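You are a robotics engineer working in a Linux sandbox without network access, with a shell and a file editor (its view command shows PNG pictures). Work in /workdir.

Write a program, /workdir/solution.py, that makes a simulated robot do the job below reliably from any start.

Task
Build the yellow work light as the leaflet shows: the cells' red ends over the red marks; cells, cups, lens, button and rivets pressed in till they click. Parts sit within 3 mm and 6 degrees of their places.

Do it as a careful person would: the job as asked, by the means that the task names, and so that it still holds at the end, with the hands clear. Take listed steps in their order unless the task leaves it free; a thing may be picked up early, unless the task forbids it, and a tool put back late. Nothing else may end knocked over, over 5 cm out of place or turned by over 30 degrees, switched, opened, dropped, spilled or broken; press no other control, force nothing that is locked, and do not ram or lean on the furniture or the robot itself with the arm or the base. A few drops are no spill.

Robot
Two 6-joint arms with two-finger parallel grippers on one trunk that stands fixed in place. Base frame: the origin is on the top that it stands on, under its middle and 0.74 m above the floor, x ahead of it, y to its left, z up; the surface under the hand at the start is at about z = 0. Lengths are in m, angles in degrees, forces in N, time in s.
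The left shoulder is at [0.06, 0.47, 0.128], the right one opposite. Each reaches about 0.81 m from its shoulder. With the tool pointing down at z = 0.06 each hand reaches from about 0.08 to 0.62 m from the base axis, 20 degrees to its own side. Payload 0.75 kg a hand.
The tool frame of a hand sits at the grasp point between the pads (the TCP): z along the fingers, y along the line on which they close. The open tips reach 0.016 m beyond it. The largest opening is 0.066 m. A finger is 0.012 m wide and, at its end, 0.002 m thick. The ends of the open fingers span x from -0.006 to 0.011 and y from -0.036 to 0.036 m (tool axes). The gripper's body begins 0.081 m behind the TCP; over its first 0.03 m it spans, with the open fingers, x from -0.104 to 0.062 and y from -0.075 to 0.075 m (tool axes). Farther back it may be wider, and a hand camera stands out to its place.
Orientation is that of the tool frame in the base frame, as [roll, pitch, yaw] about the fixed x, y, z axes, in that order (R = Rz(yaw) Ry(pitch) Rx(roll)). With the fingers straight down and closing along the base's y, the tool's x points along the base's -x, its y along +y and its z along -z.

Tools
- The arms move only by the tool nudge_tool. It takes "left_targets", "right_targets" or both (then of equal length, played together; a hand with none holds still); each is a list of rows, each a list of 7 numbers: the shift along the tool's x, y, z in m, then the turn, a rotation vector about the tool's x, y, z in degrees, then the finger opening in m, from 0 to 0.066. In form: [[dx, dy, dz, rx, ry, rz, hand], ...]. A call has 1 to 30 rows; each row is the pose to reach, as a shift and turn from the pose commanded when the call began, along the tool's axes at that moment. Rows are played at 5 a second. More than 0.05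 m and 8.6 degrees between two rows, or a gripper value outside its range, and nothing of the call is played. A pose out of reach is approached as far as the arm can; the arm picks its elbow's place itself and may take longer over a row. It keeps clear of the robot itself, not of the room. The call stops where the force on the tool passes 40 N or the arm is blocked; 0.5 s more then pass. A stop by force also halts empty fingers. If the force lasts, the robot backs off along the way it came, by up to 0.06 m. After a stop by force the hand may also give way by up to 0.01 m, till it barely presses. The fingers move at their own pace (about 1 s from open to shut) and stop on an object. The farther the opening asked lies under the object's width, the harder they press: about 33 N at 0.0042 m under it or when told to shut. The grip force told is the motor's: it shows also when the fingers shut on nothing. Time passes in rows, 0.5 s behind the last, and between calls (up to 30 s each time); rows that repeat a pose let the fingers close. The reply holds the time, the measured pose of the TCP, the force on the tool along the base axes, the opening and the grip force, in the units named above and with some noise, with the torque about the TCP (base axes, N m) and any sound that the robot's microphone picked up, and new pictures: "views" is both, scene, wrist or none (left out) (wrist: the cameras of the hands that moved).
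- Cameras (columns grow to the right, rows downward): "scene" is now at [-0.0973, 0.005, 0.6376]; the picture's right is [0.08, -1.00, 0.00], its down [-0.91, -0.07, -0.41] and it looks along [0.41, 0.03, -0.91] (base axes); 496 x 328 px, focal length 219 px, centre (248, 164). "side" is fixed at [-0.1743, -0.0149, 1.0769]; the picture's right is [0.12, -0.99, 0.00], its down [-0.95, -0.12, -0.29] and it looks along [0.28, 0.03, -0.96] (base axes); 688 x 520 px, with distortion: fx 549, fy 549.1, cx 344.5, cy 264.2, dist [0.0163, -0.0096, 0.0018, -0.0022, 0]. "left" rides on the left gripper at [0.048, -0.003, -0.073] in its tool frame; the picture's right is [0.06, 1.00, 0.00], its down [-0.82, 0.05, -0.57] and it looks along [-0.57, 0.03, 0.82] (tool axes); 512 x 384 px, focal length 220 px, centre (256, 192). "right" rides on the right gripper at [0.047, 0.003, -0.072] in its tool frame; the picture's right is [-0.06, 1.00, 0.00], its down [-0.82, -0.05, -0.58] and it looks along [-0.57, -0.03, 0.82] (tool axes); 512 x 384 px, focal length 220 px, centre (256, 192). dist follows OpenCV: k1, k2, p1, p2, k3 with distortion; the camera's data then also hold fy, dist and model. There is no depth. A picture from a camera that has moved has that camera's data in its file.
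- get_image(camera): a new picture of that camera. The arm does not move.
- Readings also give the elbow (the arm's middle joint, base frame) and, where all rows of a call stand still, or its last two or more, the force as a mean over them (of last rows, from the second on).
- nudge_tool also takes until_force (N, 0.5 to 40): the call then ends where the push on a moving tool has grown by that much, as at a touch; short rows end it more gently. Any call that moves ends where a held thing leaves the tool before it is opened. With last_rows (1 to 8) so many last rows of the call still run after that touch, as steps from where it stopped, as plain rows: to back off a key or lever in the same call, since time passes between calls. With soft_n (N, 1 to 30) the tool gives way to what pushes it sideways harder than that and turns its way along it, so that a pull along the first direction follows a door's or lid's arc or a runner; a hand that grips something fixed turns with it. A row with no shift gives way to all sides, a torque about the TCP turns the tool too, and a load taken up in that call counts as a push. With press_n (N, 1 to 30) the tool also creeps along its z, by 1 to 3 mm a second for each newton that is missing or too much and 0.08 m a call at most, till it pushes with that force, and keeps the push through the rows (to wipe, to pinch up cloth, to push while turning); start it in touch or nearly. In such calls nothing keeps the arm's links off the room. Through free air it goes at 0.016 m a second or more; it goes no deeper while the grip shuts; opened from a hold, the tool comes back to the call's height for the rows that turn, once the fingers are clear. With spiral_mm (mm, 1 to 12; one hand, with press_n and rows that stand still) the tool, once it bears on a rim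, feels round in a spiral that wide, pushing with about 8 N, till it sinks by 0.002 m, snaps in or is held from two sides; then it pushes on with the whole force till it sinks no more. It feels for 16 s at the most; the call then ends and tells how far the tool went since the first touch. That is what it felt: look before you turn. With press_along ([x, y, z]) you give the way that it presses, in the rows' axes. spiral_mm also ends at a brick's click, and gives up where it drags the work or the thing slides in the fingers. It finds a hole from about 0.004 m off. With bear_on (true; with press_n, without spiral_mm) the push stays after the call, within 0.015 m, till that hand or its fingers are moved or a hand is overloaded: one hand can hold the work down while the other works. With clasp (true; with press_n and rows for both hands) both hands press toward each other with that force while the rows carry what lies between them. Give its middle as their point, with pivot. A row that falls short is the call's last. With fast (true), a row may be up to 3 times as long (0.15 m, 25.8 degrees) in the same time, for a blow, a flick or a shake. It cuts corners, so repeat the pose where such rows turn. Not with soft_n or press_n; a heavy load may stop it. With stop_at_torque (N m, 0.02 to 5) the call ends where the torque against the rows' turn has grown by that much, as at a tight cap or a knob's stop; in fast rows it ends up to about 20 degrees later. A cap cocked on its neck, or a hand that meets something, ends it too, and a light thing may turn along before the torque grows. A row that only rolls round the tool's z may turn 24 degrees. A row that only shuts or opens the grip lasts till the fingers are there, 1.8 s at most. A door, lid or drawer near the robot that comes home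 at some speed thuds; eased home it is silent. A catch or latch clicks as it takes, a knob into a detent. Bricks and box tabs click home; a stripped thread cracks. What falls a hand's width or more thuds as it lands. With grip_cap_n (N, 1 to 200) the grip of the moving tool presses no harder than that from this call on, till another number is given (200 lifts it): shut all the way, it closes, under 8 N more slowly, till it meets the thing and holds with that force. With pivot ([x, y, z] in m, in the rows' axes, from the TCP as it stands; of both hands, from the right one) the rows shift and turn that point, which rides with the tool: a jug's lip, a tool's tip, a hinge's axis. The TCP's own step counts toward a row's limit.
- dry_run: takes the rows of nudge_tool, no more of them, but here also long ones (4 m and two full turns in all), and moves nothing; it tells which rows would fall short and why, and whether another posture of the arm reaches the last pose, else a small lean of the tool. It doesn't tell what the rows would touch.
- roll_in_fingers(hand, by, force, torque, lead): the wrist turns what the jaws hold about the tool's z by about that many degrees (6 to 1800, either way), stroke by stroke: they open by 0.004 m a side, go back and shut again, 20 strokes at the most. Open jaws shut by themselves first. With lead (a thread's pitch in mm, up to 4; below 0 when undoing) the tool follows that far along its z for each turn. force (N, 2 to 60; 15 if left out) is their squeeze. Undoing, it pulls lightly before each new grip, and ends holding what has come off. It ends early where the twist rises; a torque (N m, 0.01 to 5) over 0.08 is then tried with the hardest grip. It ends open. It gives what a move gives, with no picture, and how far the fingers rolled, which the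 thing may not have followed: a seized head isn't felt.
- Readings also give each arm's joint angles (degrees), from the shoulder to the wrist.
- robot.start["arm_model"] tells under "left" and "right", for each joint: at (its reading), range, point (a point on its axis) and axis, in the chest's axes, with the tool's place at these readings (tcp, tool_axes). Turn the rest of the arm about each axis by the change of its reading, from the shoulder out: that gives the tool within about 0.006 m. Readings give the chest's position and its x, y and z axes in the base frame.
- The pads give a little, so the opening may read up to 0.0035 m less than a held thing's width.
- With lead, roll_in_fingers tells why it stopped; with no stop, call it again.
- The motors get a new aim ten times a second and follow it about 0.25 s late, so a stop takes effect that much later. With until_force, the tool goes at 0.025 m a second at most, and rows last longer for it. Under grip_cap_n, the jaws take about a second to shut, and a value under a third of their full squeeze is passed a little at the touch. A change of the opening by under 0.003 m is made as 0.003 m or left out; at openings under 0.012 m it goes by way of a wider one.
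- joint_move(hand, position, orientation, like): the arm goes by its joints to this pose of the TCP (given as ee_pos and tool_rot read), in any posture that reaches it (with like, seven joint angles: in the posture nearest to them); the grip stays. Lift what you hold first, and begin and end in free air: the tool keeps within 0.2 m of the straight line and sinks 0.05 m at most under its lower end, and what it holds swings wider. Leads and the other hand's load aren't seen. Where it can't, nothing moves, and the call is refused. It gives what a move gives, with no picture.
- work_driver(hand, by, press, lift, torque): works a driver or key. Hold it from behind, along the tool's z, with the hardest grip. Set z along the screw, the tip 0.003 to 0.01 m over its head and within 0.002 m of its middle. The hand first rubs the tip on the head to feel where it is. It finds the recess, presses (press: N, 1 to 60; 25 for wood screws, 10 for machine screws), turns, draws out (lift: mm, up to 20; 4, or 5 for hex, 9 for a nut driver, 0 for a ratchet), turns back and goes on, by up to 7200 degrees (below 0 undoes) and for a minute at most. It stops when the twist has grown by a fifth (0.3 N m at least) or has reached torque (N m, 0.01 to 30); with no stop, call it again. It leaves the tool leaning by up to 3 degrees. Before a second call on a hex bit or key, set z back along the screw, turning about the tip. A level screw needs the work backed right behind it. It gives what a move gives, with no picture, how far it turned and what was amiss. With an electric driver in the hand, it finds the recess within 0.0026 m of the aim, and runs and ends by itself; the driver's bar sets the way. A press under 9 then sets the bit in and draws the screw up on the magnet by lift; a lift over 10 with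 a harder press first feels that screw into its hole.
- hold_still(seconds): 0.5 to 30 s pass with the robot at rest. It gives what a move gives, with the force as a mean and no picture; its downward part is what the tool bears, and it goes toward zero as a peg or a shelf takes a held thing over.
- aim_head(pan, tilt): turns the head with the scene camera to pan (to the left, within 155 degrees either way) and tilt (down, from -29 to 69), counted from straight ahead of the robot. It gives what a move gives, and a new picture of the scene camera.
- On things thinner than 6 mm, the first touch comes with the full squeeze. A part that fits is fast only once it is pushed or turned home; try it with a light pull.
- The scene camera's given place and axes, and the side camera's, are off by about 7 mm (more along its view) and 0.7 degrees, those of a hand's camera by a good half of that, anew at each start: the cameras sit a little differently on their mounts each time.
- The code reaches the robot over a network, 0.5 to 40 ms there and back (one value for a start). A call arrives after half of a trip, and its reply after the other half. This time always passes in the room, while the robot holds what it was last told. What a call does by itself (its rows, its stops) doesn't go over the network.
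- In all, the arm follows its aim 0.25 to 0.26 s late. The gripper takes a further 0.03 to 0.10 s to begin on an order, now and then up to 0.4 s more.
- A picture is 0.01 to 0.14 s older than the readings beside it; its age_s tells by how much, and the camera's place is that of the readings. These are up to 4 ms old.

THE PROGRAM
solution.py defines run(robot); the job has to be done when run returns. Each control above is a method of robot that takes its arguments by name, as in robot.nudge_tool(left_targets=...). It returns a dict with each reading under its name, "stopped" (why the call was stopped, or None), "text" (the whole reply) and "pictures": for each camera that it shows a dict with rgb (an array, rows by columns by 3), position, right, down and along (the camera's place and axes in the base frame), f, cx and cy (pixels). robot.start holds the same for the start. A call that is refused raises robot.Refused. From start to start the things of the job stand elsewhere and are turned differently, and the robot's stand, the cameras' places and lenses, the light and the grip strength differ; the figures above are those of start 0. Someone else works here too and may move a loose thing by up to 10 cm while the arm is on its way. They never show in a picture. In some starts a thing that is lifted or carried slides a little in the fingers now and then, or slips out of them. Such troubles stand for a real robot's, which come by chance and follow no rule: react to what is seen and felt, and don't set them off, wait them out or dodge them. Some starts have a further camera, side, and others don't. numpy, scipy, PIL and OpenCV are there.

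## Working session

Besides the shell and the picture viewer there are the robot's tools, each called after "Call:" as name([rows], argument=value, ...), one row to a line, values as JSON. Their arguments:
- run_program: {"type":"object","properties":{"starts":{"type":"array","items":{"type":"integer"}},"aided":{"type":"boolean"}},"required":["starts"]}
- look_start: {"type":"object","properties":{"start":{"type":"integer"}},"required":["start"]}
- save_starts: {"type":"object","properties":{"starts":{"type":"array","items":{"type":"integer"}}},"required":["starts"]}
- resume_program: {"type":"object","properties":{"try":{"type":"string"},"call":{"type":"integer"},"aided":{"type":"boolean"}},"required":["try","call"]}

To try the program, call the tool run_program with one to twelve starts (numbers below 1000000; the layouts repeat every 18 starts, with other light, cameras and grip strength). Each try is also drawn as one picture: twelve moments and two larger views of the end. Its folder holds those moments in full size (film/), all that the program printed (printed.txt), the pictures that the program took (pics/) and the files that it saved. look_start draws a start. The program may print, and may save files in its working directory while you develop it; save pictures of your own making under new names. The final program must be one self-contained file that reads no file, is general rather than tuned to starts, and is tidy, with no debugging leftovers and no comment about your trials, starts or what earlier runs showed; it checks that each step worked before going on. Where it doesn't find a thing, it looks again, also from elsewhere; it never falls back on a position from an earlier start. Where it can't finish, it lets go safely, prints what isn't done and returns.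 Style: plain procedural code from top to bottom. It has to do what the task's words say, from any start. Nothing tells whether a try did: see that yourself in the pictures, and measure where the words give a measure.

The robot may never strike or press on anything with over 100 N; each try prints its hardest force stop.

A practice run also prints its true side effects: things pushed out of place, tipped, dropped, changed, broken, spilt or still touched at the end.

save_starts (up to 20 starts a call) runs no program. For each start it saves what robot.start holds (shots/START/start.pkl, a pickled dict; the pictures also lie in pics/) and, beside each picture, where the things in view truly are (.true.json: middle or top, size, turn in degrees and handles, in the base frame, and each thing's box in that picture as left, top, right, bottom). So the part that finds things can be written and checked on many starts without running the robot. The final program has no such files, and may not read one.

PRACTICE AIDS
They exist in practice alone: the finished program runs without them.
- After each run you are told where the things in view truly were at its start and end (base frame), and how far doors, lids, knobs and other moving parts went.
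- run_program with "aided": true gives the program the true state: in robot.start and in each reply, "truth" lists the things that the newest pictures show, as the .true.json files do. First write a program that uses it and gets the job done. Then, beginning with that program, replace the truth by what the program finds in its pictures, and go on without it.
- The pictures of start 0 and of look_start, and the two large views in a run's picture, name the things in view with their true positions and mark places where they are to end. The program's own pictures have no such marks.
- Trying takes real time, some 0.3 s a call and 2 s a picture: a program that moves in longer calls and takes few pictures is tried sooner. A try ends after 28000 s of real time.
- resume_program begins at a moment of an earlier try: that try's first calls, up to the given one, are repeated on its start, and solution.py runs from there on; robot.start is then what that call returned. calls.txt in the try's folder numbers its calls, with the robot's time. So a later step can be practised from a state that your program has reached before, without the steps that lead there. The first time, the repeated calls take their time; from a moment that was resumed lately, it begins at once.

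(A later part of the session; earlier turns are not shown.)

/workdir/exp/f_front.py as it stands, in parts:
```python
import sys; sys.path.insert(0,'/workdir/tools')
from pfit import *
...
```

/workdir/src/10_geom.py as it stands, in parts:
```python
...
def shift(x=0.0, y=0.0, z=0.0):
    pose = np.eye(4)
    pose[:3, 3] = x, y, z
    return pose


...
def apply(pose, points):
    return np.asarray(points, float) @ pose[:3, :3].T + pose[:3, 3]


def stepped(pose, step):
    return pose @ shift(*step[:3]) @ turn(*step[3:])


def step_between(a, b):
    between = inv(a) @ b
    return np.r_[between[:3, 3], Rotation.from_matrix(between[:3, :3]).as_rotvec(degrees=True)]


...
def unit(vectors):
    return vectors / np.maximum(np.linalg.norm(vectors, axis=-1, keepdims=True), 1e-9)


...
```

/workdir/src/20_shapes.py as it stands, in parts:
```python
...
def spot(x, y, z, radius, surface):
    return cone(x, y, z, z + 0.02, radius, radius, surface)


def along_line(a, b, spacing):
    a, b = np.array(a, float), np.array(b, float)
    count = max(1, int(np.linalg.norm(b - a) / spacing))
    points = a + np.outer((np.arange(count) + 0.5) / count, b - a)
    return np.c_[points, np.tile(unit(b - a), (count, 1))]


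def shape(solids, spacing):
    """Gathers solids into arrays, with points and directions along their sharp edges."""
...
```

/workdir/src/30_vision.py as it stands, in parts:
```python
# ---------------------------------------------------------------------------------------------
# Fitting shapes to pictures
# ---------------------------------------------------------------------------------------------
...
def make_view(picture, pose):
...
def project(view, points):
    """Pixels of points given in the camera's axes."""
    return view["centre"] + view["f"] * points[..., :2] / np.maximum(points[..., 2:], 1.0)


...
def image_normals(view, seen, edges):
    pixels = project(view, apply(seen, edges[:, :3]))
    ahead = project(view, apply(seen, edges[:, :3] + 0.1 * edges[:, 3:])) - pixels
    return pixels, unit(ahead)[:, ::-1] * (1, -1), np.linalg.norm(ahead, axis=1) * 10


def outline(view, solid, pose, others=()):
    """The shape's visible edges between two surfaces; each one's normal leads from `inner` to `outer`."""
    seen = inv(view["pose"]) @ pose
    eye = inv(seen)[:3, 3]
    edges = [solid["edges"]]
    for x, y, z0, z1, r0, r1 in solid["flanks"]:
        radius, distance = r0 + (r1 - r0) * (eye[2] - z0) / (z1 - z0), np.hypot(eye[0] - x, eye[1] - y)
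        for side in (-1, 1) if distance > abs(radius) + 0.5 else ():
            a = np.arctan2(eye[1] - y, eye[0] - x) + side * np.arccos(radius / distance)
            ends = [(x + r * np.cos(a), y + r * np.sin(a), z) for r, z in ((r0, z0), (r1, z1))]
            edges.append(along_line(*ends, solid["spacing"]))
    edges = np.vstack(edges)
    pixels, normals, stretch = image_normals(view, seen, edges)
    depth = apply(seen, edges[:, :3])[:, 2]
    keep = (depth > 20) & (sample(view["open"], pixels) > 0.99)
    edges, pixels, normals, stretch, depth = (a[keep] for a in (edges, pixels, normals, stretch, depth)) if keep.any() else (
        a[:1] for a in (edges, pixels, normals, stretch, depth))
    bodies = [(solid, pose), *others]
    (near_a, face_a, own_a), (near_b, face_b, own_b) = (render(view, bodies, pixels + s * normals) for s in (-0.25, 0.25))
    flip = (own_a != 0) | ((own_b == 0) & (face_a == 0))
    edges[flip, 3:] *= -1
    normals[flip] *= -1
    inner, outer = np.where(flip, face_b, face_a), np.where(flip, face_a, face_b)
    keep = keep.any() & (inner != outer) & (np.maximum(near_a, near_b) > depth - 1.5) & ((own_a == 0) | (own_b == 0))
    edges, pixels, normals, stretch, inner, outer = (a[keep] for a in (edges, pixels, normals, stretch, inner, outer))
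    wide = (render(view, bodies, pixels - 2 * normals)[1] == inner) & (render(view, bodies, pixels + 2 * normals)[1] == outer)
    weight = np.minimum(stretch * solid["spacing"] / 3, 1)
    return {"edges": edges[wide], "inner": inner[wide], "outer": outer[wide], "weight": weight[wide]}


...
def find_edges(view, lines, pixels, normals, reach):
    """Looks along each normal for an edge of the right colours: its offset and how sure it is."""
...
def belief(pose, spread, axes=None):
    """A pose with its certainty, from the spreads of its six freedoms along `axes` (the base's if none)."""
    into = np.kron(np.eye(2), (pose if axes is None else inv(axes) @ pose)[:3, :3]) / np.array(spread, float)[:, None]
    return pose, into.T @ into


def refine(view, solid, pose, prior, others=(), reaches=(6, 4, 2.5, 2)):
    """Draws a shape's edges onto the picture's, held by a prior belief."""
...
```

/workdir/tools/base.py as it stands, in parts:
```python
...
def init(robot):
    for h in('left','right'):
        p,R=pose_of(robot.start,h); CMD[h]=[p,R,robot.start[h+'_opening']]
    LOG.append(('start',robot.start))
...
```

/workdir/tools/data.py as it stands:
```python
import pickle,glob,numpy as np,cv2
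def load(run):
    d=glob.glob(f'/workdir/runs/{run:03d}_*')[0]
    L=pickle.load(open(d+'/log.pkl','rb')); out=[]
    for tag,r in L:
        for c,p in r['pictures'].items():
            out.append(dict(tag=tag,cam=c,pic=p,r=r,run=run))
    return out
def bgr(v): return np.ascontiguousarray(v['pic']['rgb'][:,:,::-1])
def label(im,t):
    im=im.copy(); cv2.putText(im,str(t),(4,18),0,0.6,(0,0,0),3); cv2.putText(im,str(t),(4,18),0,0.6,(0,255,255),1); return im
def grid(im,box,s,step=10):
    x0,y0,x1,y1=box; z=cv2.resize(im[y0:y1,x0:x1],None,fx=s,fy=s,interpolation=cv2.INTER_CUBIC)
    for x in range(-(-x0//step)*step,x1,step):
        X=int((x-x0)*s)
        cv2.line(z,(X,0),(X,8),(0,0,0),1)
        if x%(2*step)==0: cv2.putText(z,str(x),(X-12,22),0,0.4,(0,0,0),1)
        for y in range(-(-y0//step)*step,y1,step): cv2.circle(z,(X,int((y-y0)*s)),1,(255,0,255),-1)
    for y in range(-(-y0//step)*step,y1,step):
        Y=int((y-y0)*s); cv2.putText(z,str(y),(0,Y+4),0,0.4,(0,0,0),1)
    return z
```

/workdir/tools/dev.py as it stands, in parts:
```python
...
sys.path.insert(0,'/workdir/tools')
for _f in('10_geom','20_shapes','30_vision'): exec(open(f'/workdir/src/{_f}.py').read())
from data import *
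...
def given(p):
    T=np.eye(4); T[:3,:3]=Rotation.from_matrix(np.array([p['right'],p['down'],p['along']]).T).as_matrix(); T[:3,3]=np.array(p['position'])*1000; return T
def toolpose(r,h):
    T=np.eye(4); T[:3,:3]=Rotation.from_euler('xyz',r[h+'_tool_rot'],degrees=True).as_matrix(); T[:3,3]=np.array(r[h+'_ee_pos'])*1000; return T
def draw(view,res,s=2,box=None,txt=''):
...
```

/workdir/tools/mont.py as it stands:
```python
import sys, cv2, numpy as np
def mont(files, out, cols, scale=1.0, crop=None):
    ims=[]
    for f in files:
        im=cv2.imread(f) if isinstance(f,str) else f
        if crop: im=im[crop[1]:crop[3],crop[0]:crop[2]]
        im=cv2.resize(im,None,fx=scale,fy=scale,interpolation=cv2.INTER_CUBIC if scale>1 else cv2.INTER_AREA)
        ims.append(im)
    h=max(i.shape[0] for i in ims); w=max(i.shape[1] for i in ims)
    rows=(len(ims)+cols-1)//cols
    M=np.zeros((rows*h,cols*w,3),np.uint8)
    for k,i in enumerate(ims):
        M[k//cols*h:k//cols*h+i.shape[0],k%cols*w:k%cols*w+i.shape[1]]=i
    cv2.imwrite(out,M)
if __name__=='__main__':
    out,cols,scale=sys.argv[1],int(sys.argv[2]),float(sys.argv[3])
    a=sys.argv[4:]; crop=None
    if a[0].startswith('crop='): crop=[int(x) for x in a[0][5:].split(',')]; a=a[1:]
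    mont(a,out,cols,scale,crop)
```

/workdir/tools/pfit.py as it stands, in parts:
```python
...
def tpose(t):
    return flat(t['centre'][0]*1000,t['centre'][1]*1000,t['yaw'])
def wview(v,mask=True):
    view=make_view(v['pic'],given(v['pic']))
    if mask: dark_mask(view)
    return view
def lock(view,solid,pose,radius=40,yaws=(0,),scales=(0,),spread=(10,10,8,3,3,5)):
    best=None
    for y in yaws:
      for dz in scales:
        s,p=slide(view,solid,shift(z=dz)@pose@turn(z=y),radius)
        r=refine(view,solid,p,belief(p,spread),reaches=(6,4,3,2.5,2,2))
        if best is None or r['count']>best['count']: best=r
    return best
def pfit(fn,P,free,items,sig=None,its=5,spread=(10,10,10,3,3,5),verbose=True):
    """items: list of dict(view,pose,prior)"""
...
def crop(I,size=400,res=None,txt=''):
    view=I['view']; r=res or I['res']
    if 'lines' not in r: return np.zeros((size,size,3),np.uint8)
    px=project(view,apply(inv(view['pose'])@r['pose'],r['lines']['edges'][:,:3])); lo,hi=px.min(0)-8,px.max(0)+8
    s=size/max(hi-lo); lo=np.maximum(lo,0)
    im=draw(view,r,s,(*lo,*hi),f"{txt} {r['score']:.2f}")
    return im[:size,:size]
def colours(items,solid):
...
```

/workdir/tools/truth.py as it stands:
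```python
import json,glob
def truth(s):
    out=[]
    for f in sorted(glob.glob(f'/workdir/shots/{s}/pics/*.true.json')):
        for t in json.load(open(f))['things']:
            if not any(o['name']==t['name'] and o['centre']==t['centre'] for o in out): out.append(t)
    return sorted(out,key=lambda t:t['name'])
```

View /workdir/v/a.png

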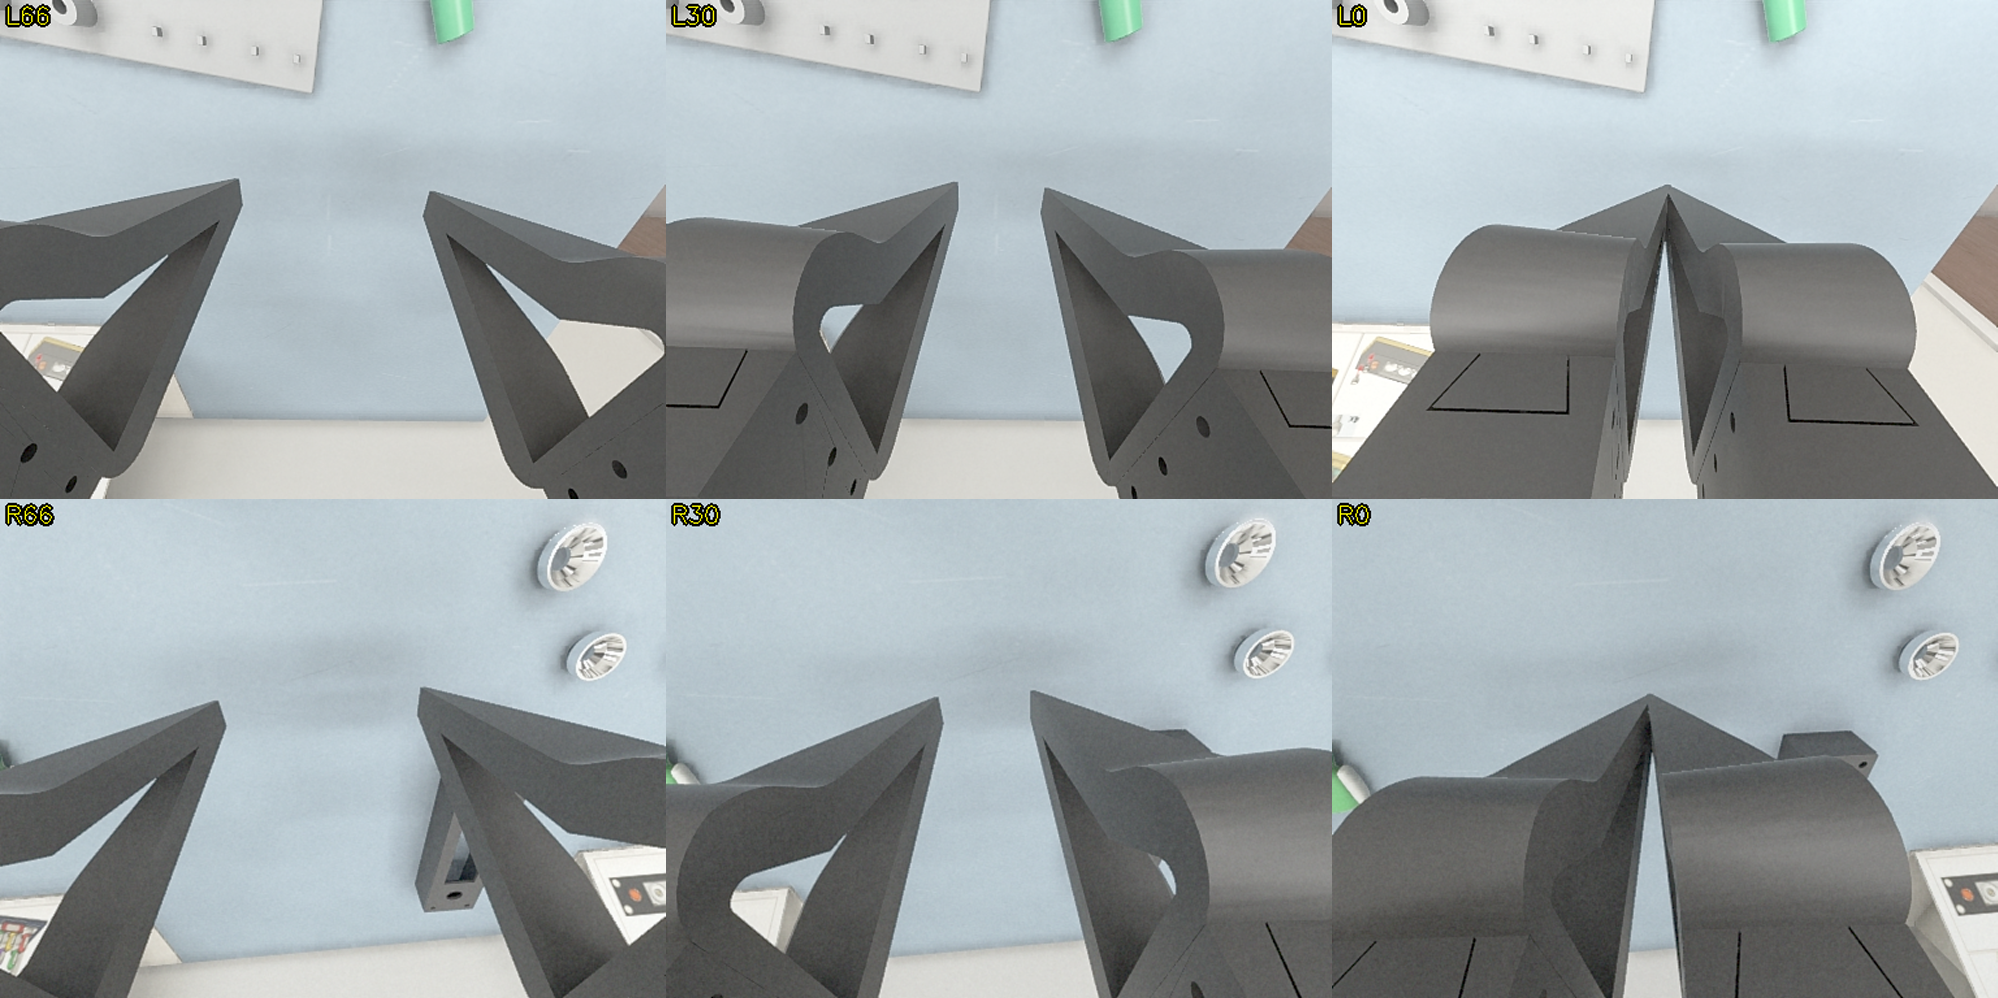

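```bash
cd /workdir; python - <<'E'
import re
s=open('src/30_vision.py').read()
s=s.replace('''    seen = inv(view["pose"]) @ pose
    eye = inv(seen)[:3, 3]
''','''    if "inner" in solid:
        return solid
    seen = inv(view["pose"]) @ pose
    eye = inv(seen)[:3, 3]
''')
open('src/30_vision.py','w').write(s)
E
cat > exp/f_fing.py <<'E'
import sys; sys.path.insert(0,'/workdir/tools')
from pfit import *
from scipy.optimize import least_squares
def mount(side):
    T=np.eye(4); r=unit(np.array([side*0.0595,0.998,0])); a=unit(np.array([-0.574,side*0.0343,0.818])); T[:3,:3]=Rotation.from_matrix(np.array([r,np.cross(a,r),a]).T).as_matrix(); T[:3,3]=47.5,-3*side,-72.5; return T
X0=np.array([[20,26,-36],[7,0.8,16],[7,0.25,16],[-3,0.3,16],[-3,0.3,16],[-19,7.5,-56.]])
def lines(X,op):
    E=[];ids=[]
    for k in(-1,1):
        for j,(f0,f1) in enumerate(((0.45,0.97),(0.15,0.85),(0.03,0.85))):
            a,b=X[2*j]*[1,k,1]+[0,k*op/2,0],X[2*j+1]*[1,k,1]+[0,k*op/2,0]
            if op<20 and j==1: continue
            if op<8 and j==2: f0=0.55
            e=along_line(a+(b-a)*f0,a+(b-a)*f1,1.5); e[:,3:]*=-k; E.append(e); ids+=[(k,j)]*len(e)
    E=np.vstack(E); n=len(E)
    return dict(edges=E,inner=np.full(n,SURFACES.index('black')),outer=np.zeros(n,int),weight=np.ones(n)),np.array(ids)
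pics=[]
for s in range(18):
    S=pickle.load(open(f'shots/{s}/start.pkl','rb'))
    for h in('left','right'):
        pics.append(((s,h),S['pictures'][h],S[h+'_opening']*1000,inv(toolpose(S,h))@given(S['pictures'][h])))
W5=load(5)
for i in list(range(21,26))+list(range(47,52)):
    v=W5[i]; pics.append(((14,v['cam']),v['pic'],v['r'][v['cam']+'_opening']*1000,inv(toolpose(v['r'],v['cam']))@given(v['pic'])))
for h,sd in(('left',1),('right',-1)):
    d=np.array([step_between(mount(sd),p[3]) for p in pics if p[0][1]==h]); print(h,d.mean(0),d.std(0))
print('f',sorted(set(round(float(p[1]['f']),1) for p in pics)), set((p[1]['cx'],p[1]['cy'],p[1]['rgb'].shape) for p in pics))
cams=sorted(set(p[0] for p in pics)); X=X0.copy(); D={c:np.eye(4) for c in cams}
views=[make_view(p[1],mount(1 if p[0][1]=='left' else -1)) for p in pics]
for it in range(4):
    obs=[];R=[]
    for p,view in zip(pics,views):
        L,ids=lines(X,p[2]); pose=D[p[0]]
        if it==0 and p[2]>60:
            best=None
            for dx in(-8,0,8):
              for dy in(-8,0,8):
                for dz in(-8,0,8):
                    r=refine(view,L,shift(dx,dy,dz),belief(np.eye(4),(6,6,6,.3,.3,.3)),reaches=(14,8,5,3,2))
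                    if best is None or r['count']>best['count']: best=r
            D[p[0]]=pose=best['pose']
        px,nm,_=image_normals(view,inv(view['pose'])@pose,L['edges']); off,sure=find_edges(view,L,px,nm,6 if it<2 else 2.5)
        ok=sure>0.3; obs.append((p[0],p[2],view,(px+off[:,None]*nm)[ok],ids[ok])); R.append(dict(pose=pose,lines=L,weight=sure*(abs(off)<1)))
    def res(x):
        Xx=x[:18].reshape(6,3); d=dict(zip(cams,x[18:].reshape(-1,6))); out=[]
        for c,op,view,pts,ids in obs:
            seen=inv(stepped(view['pose'],d[c])); k=ids[:,:1]; j=ids[:,1]
            m=np.c_[np.ones(len(k)),k,np.ones(len(k))]; o=np.c_[0*k,k*op/2,0*k]
            a=project(view,apply(seen,Xx[2*j]*m+o)); b=project(view,apply(seen,Xx[2*j+1]*m+o)); t=unit(b-a); e=((pts-a)*t[:,::-1]*(1,-1)).sum(1)
            out.append(np.sign(e)*np.sqrt(np.log1p((e/0.5)**2))*0.6)
        out.append((x[18:].reshape(-1,6)/[3,3,3,.3,.3,.3]).ravel()); out.append(((Xx-X0)/np.array([[8,8,1],[3,3,1],[.3,3,3],[.3,3,3],[3,3,1],[8,8,1]])).ravel())
        return np.concatenate(out)
    M={c:mount(1 if c[1]=='left' else -1) for c in cams}
    x=np.r_[X.ravel(),np.concatenate([step_between(M[c],inv(D[c])@M[c]) for c in cams])]
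    from scipy.sparse import lil_matrix
    n=sum(len(o[3]) for o in obs); sp=lil_matrix((n+len(x),len(x))); a=0
    for o in obs:
        sp[a:a+len(o[3]),:18]=1; i=18+6*cams.index(o[0]); sp[a:a+len(o[3]),i:i+6]=1; a+=len(o[3])
    for i in range(len(x)-18): sp[n+i,18+i]=1
    for i in range(18): sp[n+len(x)-18+i,i]=1
    from scipy.optimize._numdiff import approx_derivative
    S=least_squares(res,x,jac=lambda x:approx_derivative(res,x,method='2-point',abs_step=1e-4,sparsity=sp).toarray(),max_nfev=12); X=S.x[:18].reshape(6,3); d=S.x[18:].reshape(-1,6)
    D={c:M[c]@inv(stepped(M[c],dd)) for c,dd in zip(cams,d)}
    print(it,np.median(abs(S.fun[:n])),X.ravel()); print(d.mean(0),d.std(0),abs(d).max(0))
for c,dd in zip(cams,d):
    if c[0] in(0,14): print(c,dd)
mont([draw(v,r,1,(100,100,412,300)) for v,r in zip(views,R)][::2],'v/a.png',6)
E
time python exp/f_fing.py
```

```text
left [ 0.19 -0.11 -0.04  0.04  0.04  0.02] [0.21 0.23 0.27 0.08 0.06 0.07]
right [ 0.02  0.46 -0.58  0.04  0.03  0.03] [0.57 0.42 0.35 0.08 0.06 0.06]
f [219.8] {(256.0, 192.0, (384, 512, 3))}
0 0.08614989303608185 [ 19.46  22.81 -36.03   8.44   1.64  16.06   7.     0.06  16.42  -3.    -0.06  16.25  -1.53  -0.03  15.94 -27.38   7.13 -55.95]
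[ 0.26  0.07  0.01 -0.01  0.05  0.01] [2.26 2.8  3.5  0.14 0.19 0.2 ] [5.52 7.25 9.73 0.42 0.51 0.55]
1 0.07147789213756961 [ 19.17  23.55 -36.02   8.49   1.6   16.07   7.     0.02  16.36  -3.    -0.05  16.18  -1.53  -0.02  15.94 -27.57   7.2  -55.95]
[ 0.25  0.07  0.01 -0.01  0.06  0.01] [2.26 2.85 3.5  0.16 0.25 0.2 ] [5.51 7.3  9.73 0.41 0.56 0.57]
2 0.06931789973039786 [ 19.15  23.61 -36.02   8.5    1.6   16.07   7.     0.02  16.36  -3.    -0.05  16.18  -1.53  -0.02  15.94 -27.54   7.19 -55.95]
[ 0.25  0.07  0.01 -0.01  0.06  0.01] [2.25 2.85 3.5  0.16 0.25 0.2 ] [5.51 7.29 9.72 0.41 0.57 0.57]
3 0.07039286924807582 [ 19.16  23.59 -36.02   8.49   1.61  16.07   7.     0.02  16.36  -3.    -0.05  16.17  -1.54  -0.02  15.94 -27.55   7.19 -55.95]
[ 0.25  0.07  0.01 -0.01  0.06  0.01] [2.25 2.85 3.5  0.16 0.25 0.2 ] [5.5  7.28 9.73 0.41 0.57 0.58]
(0, 'left') [-2.19  0.85 -2.36 -0.03  0.12  0.07]
(0, 'right') [-3.13 -1.01 -9.73  0.04  0.15 -0.  ]
(14, 'left') [-0.62  3.61 -3.57  0.14  0.22 -0.27]
(14, 'right') [ 4.48 -0.52  2.29  0.4  -0.27  0.43]
real	0m23.279s
user	0m32.339s
sys	0m0.867s
```

View /workdir/v/a.png

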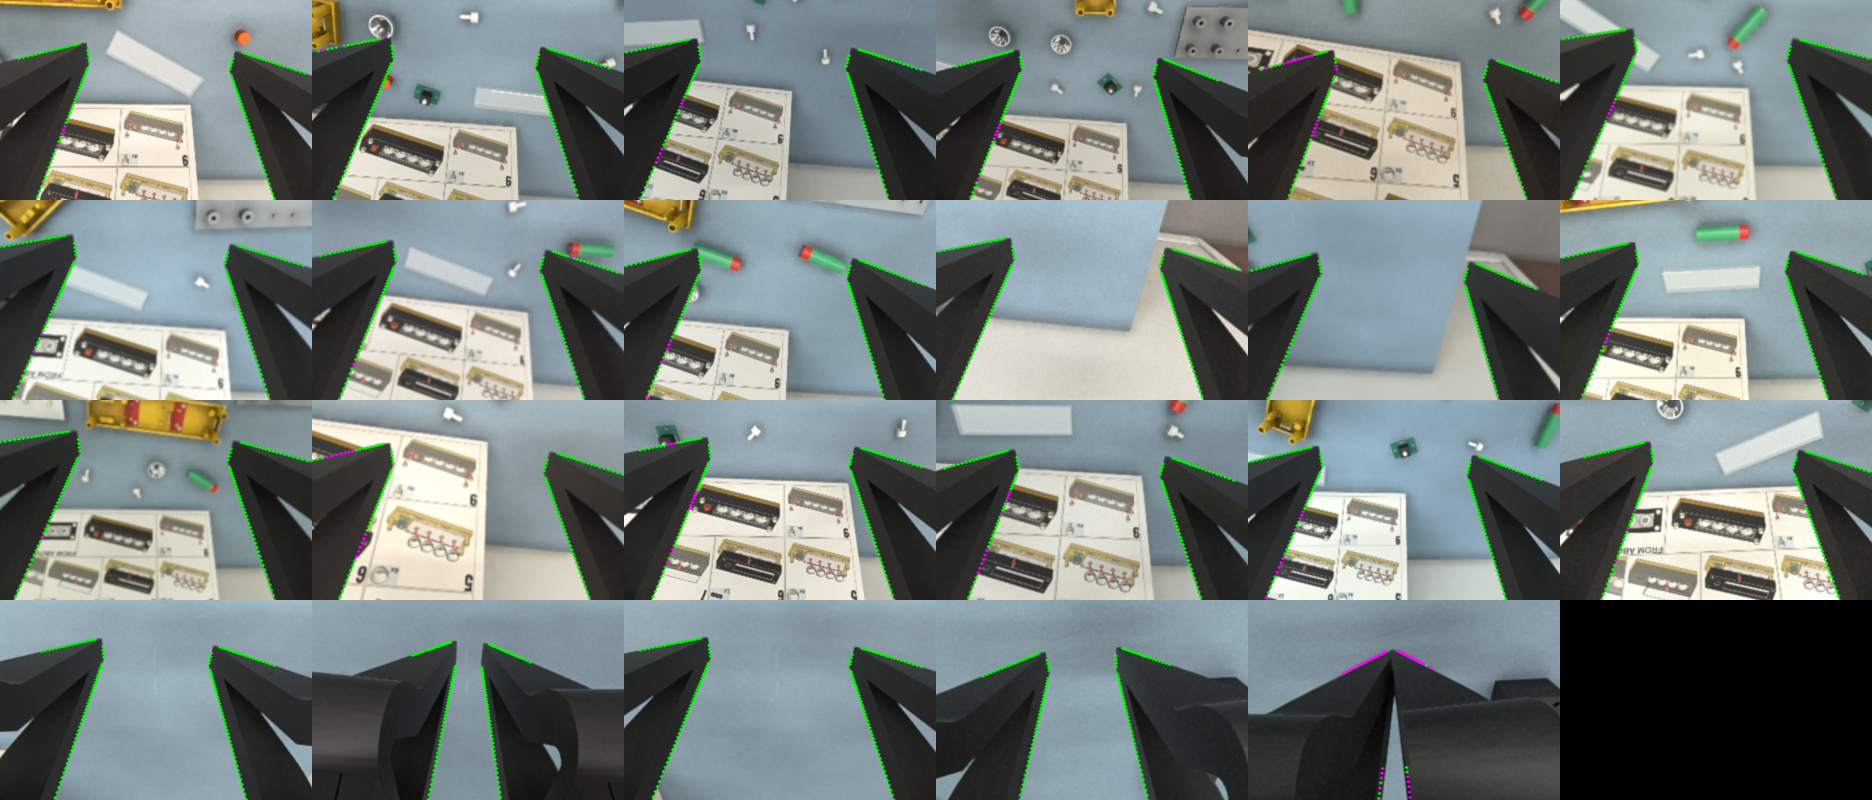

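```bash
cd /workdir; cat > src/35_fingers.py <<'E'


# ---------------------------------------------------------------------------------------------
# The fingers as a hand's camera sees them
# ---------------------------------------------------------------------------------------------

# Points of a finger in the tool's axes, with y counted outward from the finger's gripping face.
FINGER_EDGES = np.array([[(14.4, 13.7, -12.6), (8.8, 2.3, 14.5)], [(7.0, 0.0, 16.35), (0.0, 0.0, 16.2)],
                         [(-2.3, 0.2, 13.8), (-23.6, 6.1, -45.2)]])
FINGER_HULLS = (
    [(8.5, 0, 16.3), (8.5, 1.6, 16.1), (-1.5, 0, 16.1), (20, 25, -40), (20, 5, -40), (-28, 7, -57), (-28, 40, -57)],
    [(x, y, z) for x, z in ((20, -38), (24, -42), (25.5, -47), (25, -54), (17, -60)) for y in (7, 34)],
    [(x, y, z) for x, z in ((17, -60), (-28, -57), (-45, -75), (0, -70)) for y in (8, 60)],
)
TIP = shift(3.5, 0, 16)


def finger_points(points, side, opening):
    return np.asarray(points, float) * (1, side, 1) + (0, side * opening / 2, 0)


def finger_lines(opening):
    edges = np.vstack([along_line(*finger_points(ends, side, opening)[::-side], 1.5)
                       for side in (-1, 1) for ends in FINGER_EDGES])
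    count = len(edges)
    return {"edges": edges, "inner": np.full(count, SURFACES.index("black")), "outer": np.zeros(count, int),
            "weight": np.ones(count)}


def fit_mount(picture, nominal, opening):
    """Finds from the fingers' outline where the camera truly sits on its hand."""
    view, lines = make_view(picture, nominal), finger_lines(opening)
    prior = belief(np.eye(4), (6, 6, 6, 0.3, 0.3, 0.3))
    fits = [refine(view, lines, shift(x, y, z), prior, reaches=(14, 8, 5, 3, 2, 2))
            for x in (-7, 0, 7) for y in (-7, 0, 7) for z in (-7, 0, 7)]
    best = max(fits, key=lambda fit: fit["score"])
    return best["score"], inv(best["pose"]) @ nominal


def hide_fingers(view, mount, opening):
    hidden = np.zeros(view["open"].shape, np.uint8)
    for side in (-1, 1):
        for hull in FINGER_HULLS:
            pixels = project(view, apply(inv(mount), finger_points(hull, side, opening)))
            cv2.fillConvexPoly(hidden, cv2.convexHull(np.round(np.clip(pixels, -5000, 5000)).astype(np.int32)), 1)
    view["open"] = np.float32(1 - cv2.dilate(hidden, np.ones((5, 5), np.uint8)))
E
python - <<'E'
s=open('/workdir/tools/dev.py').read()
s=s.replace("'30_vision')","'30_vision','35_fingers')")
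s+='''
def nominal(h):
    side=1 if h=='left' else -1
    T=np.eye(4); r=unit(np.array([side*0.0595,0.998,0])); a=unit(np.array([-0.574,side*0.0343,0.818])); T[:3,:3]=Rotation.from_matrix(np.array([r,np.cross(a,r),a]).T).as_matrix(); T[:3,3]=47.5,-3*side,-72.5; return T
_M={}
def mount_of(run,h):
    if (run,h) not in _M:
        v=[v for v in load(run) if v['cam']==h][0]; _M[run,h]=fit_mount(v['pic'],nominal(h),v['r'][h+'_opening']*1000)[1]
    return _M[run,h]
def hview(v):
    h=v['cam']; M=mount_of(v['run'],h); view=make_view(v['pic'],toolpose(v['r'],h)@M); hide_fingers(view,M,v['r'][h+'_opening']*1000); return view
'''
open('/workdir/tools/dev.py','w').write(s)
E
python - <<'E'
import sys; sys.path.insert(0,'/workdir/tools')
from dev import *
W=load(5); V=load(3)
t=time.time()
for r in(3,5):
    for h in('left','right'): print(step_between(nominal(h),mount_of(r,h)))
print(time.time()-t)
ims=[]
for v in [W[i] for i in(25,21,22,23,24,51,47,48,49,50)]+[V[30],V[22]]:
    view=hview(v); im=np.clip(255*(view['rgb'][:,:,::-1]/255)**0.55,0,255).astype(np.uint8); c,_=cv2.findContours((view['open']<0.5).astype(np.uint8),cv2.RETR_LIST,cv2.CHAIN_APPROX_NONE); im=np.ascontiguousarray(im); cv2.drawContours(im,c,-1,(0,0,255),1); ims.append(im)
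mont(ims,'v/a.png',4,0.9)
E
```

```text
[-2.16  0.83 -2.39 -0.04  0.11  0.06]
[-3.09 -1.06 -9.75  0.    0.12 -0.01]
[-0.43  3.42 -3.48  0.04  0.11 -0.24]
[ 4.29 -0.86  2.39  0.18 -0.16  0.38]
1.0731568336486816
```

View /workdir/v/a.png

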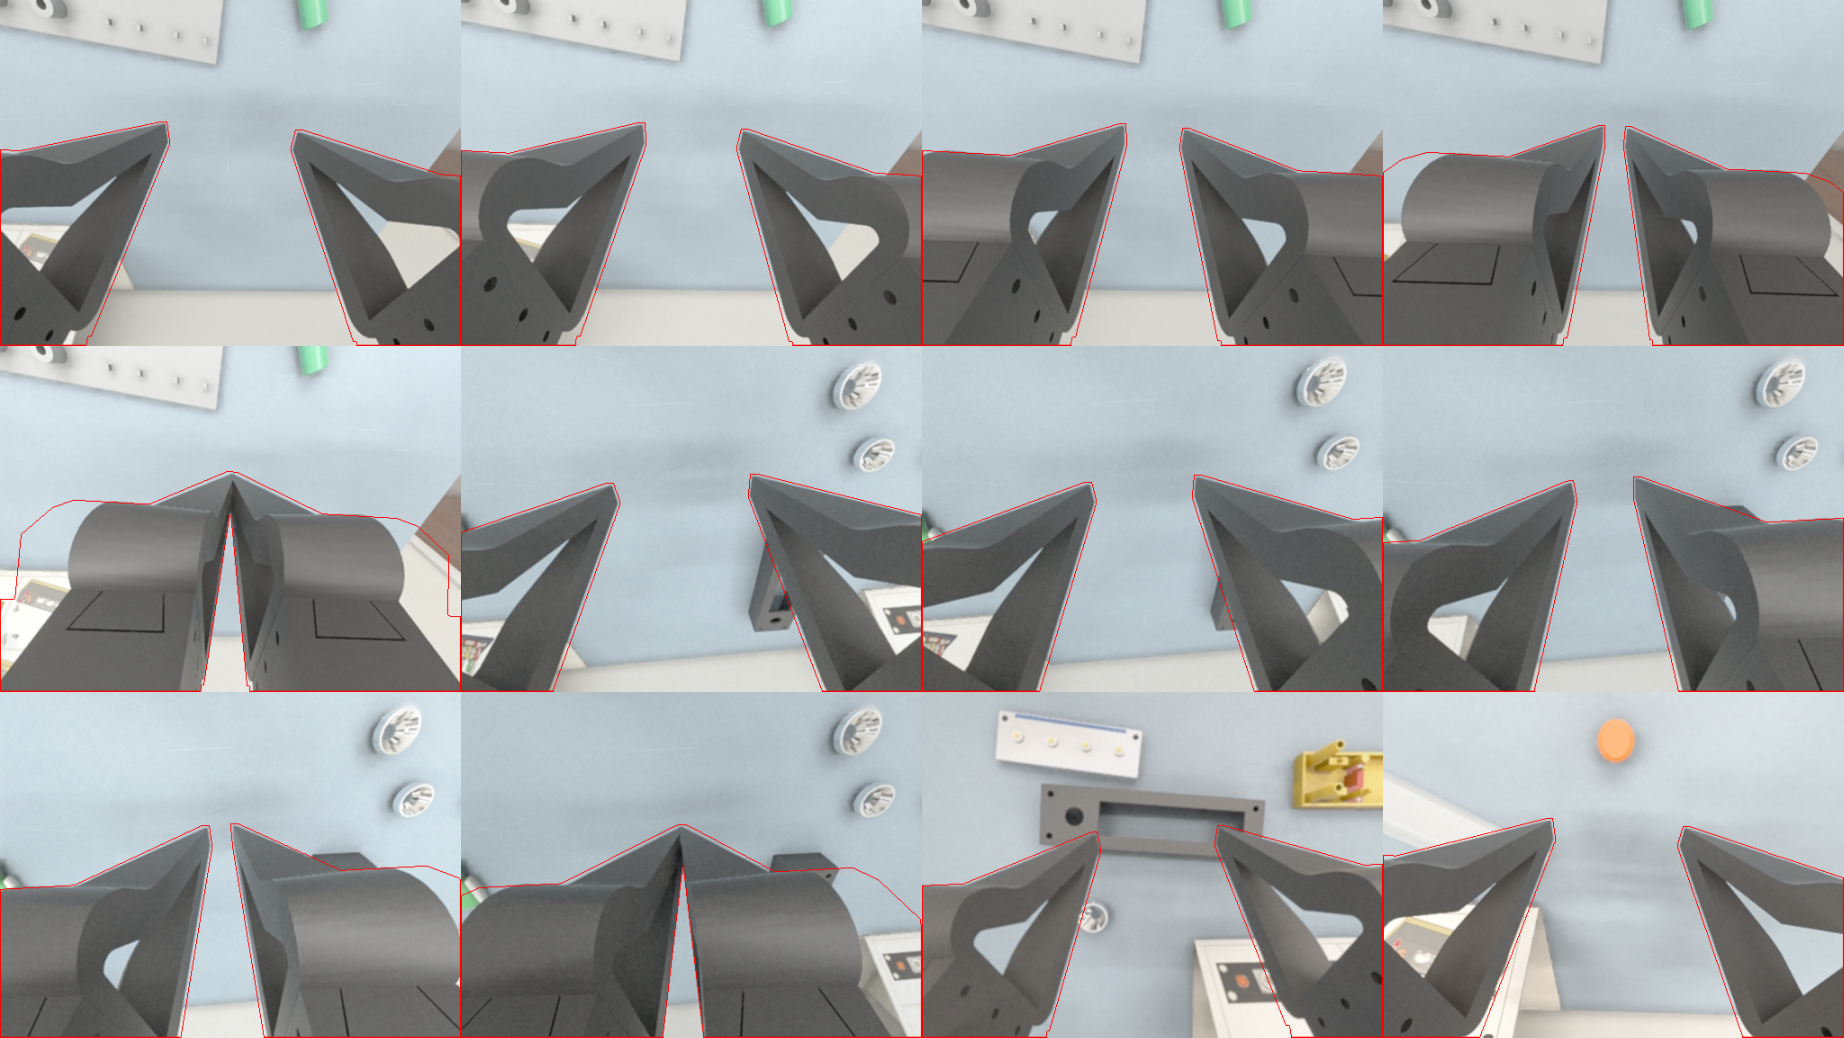

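```bash
cd /workdir; sed -i 's/^def wview.*/def wview(v,mask=True):\n    return hview(v)\ndef _old(v,mask):/' tools/pfit.py; cat > exp/f_front.py <<'E'
import sys; sys.path.insert(0,'/workdir/tools')
from pfit import *
from types import SimpleNamespace as N
FP=dict(L=105,W=28,H=34,w0=-83,w1=50,ww=16,bx=74.3,br=8.5,px=96,py=19,hr=3.2)
def front(p):
    p=N(**p)
    s=[box(-p.L,p.L,-p.W,p.W,0,p.H,'black'),box(p.w0,p.w1,-p.ww,p.ww,p.H,p.H+.02,'hole'),spot(p.bx,0,p.H,p.br,'hole')]+[spot(j*p.px,k*p.py,p.H,p.hr,'hole') for j in(-1,1) for k in(-1,1)]
    return shape(s,2)
W5=load(5); V3=load(3); items=[]
for V,ids,st in((W5,range(42,47),14),(V3,(27,28,29,30,33),0)):
    t=[t for t in truth(st) if 'front' in t['name']][0]
    for i in ids:
        view=wview(V[i],False)
        r=lock(view,front(FP),tpose(t),40,(-3,0,3),(-10,0,10)); items.append(dict(view=view,pose=r['pose'],prior=belief(r['pose'],(20,20,20,5,5,5)),res=r))
P=pfit(front,FP,'W H w0 w1 ww bx br px py hr'.split(),items,its=7,sig=dict(w0=10,w1=10))
colours(items,front(P))
mont([crop(I,640) for I in items],'v/a.png',3)
E
python exp/f_front.py
```

```text
0 score,rms [0.77 0.37] maxstep 1.57
1 score,rms [0.82 0.29] maxstep 1.33
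2 score,rms [0.84 0.25] maxstep 0.28
3 score,rms [0.84 0.19] maxstep 0.07
4 score,rms [0.84 0.19] maxstep 0.01
5 score,rms [0.84 0.19] maxstep 0.0
6 score,rms [0.84 0.19] maxstep 0.0
W=27.97±0.01, H=33.85±0.07, w0=-86.11±0.04, w1=51.91±0.05, ww=15.90±0.02, bx=74.01±0.04, br=8.53±0.02, px=96.15±0.03, py=19.04±0.02, hr=2.79±0.02
black    n= 4381 med [-0.75  0.19 -0.02] p10 [-0.99  0.08 -0.03] p90 [-0.52  0.21 -0.01]
mat      n= 2310 med [-0.24  0.01 -0.  ] p10 [-0.56 -0.01 -0.01] p90 [0.02 0.03 0.  ]
hole     n= 2061 med [-1.55  0.06 -0.01] p10 [-2.44  0.01 -0.03] p90 [-0.57  0.2   0.02]
```

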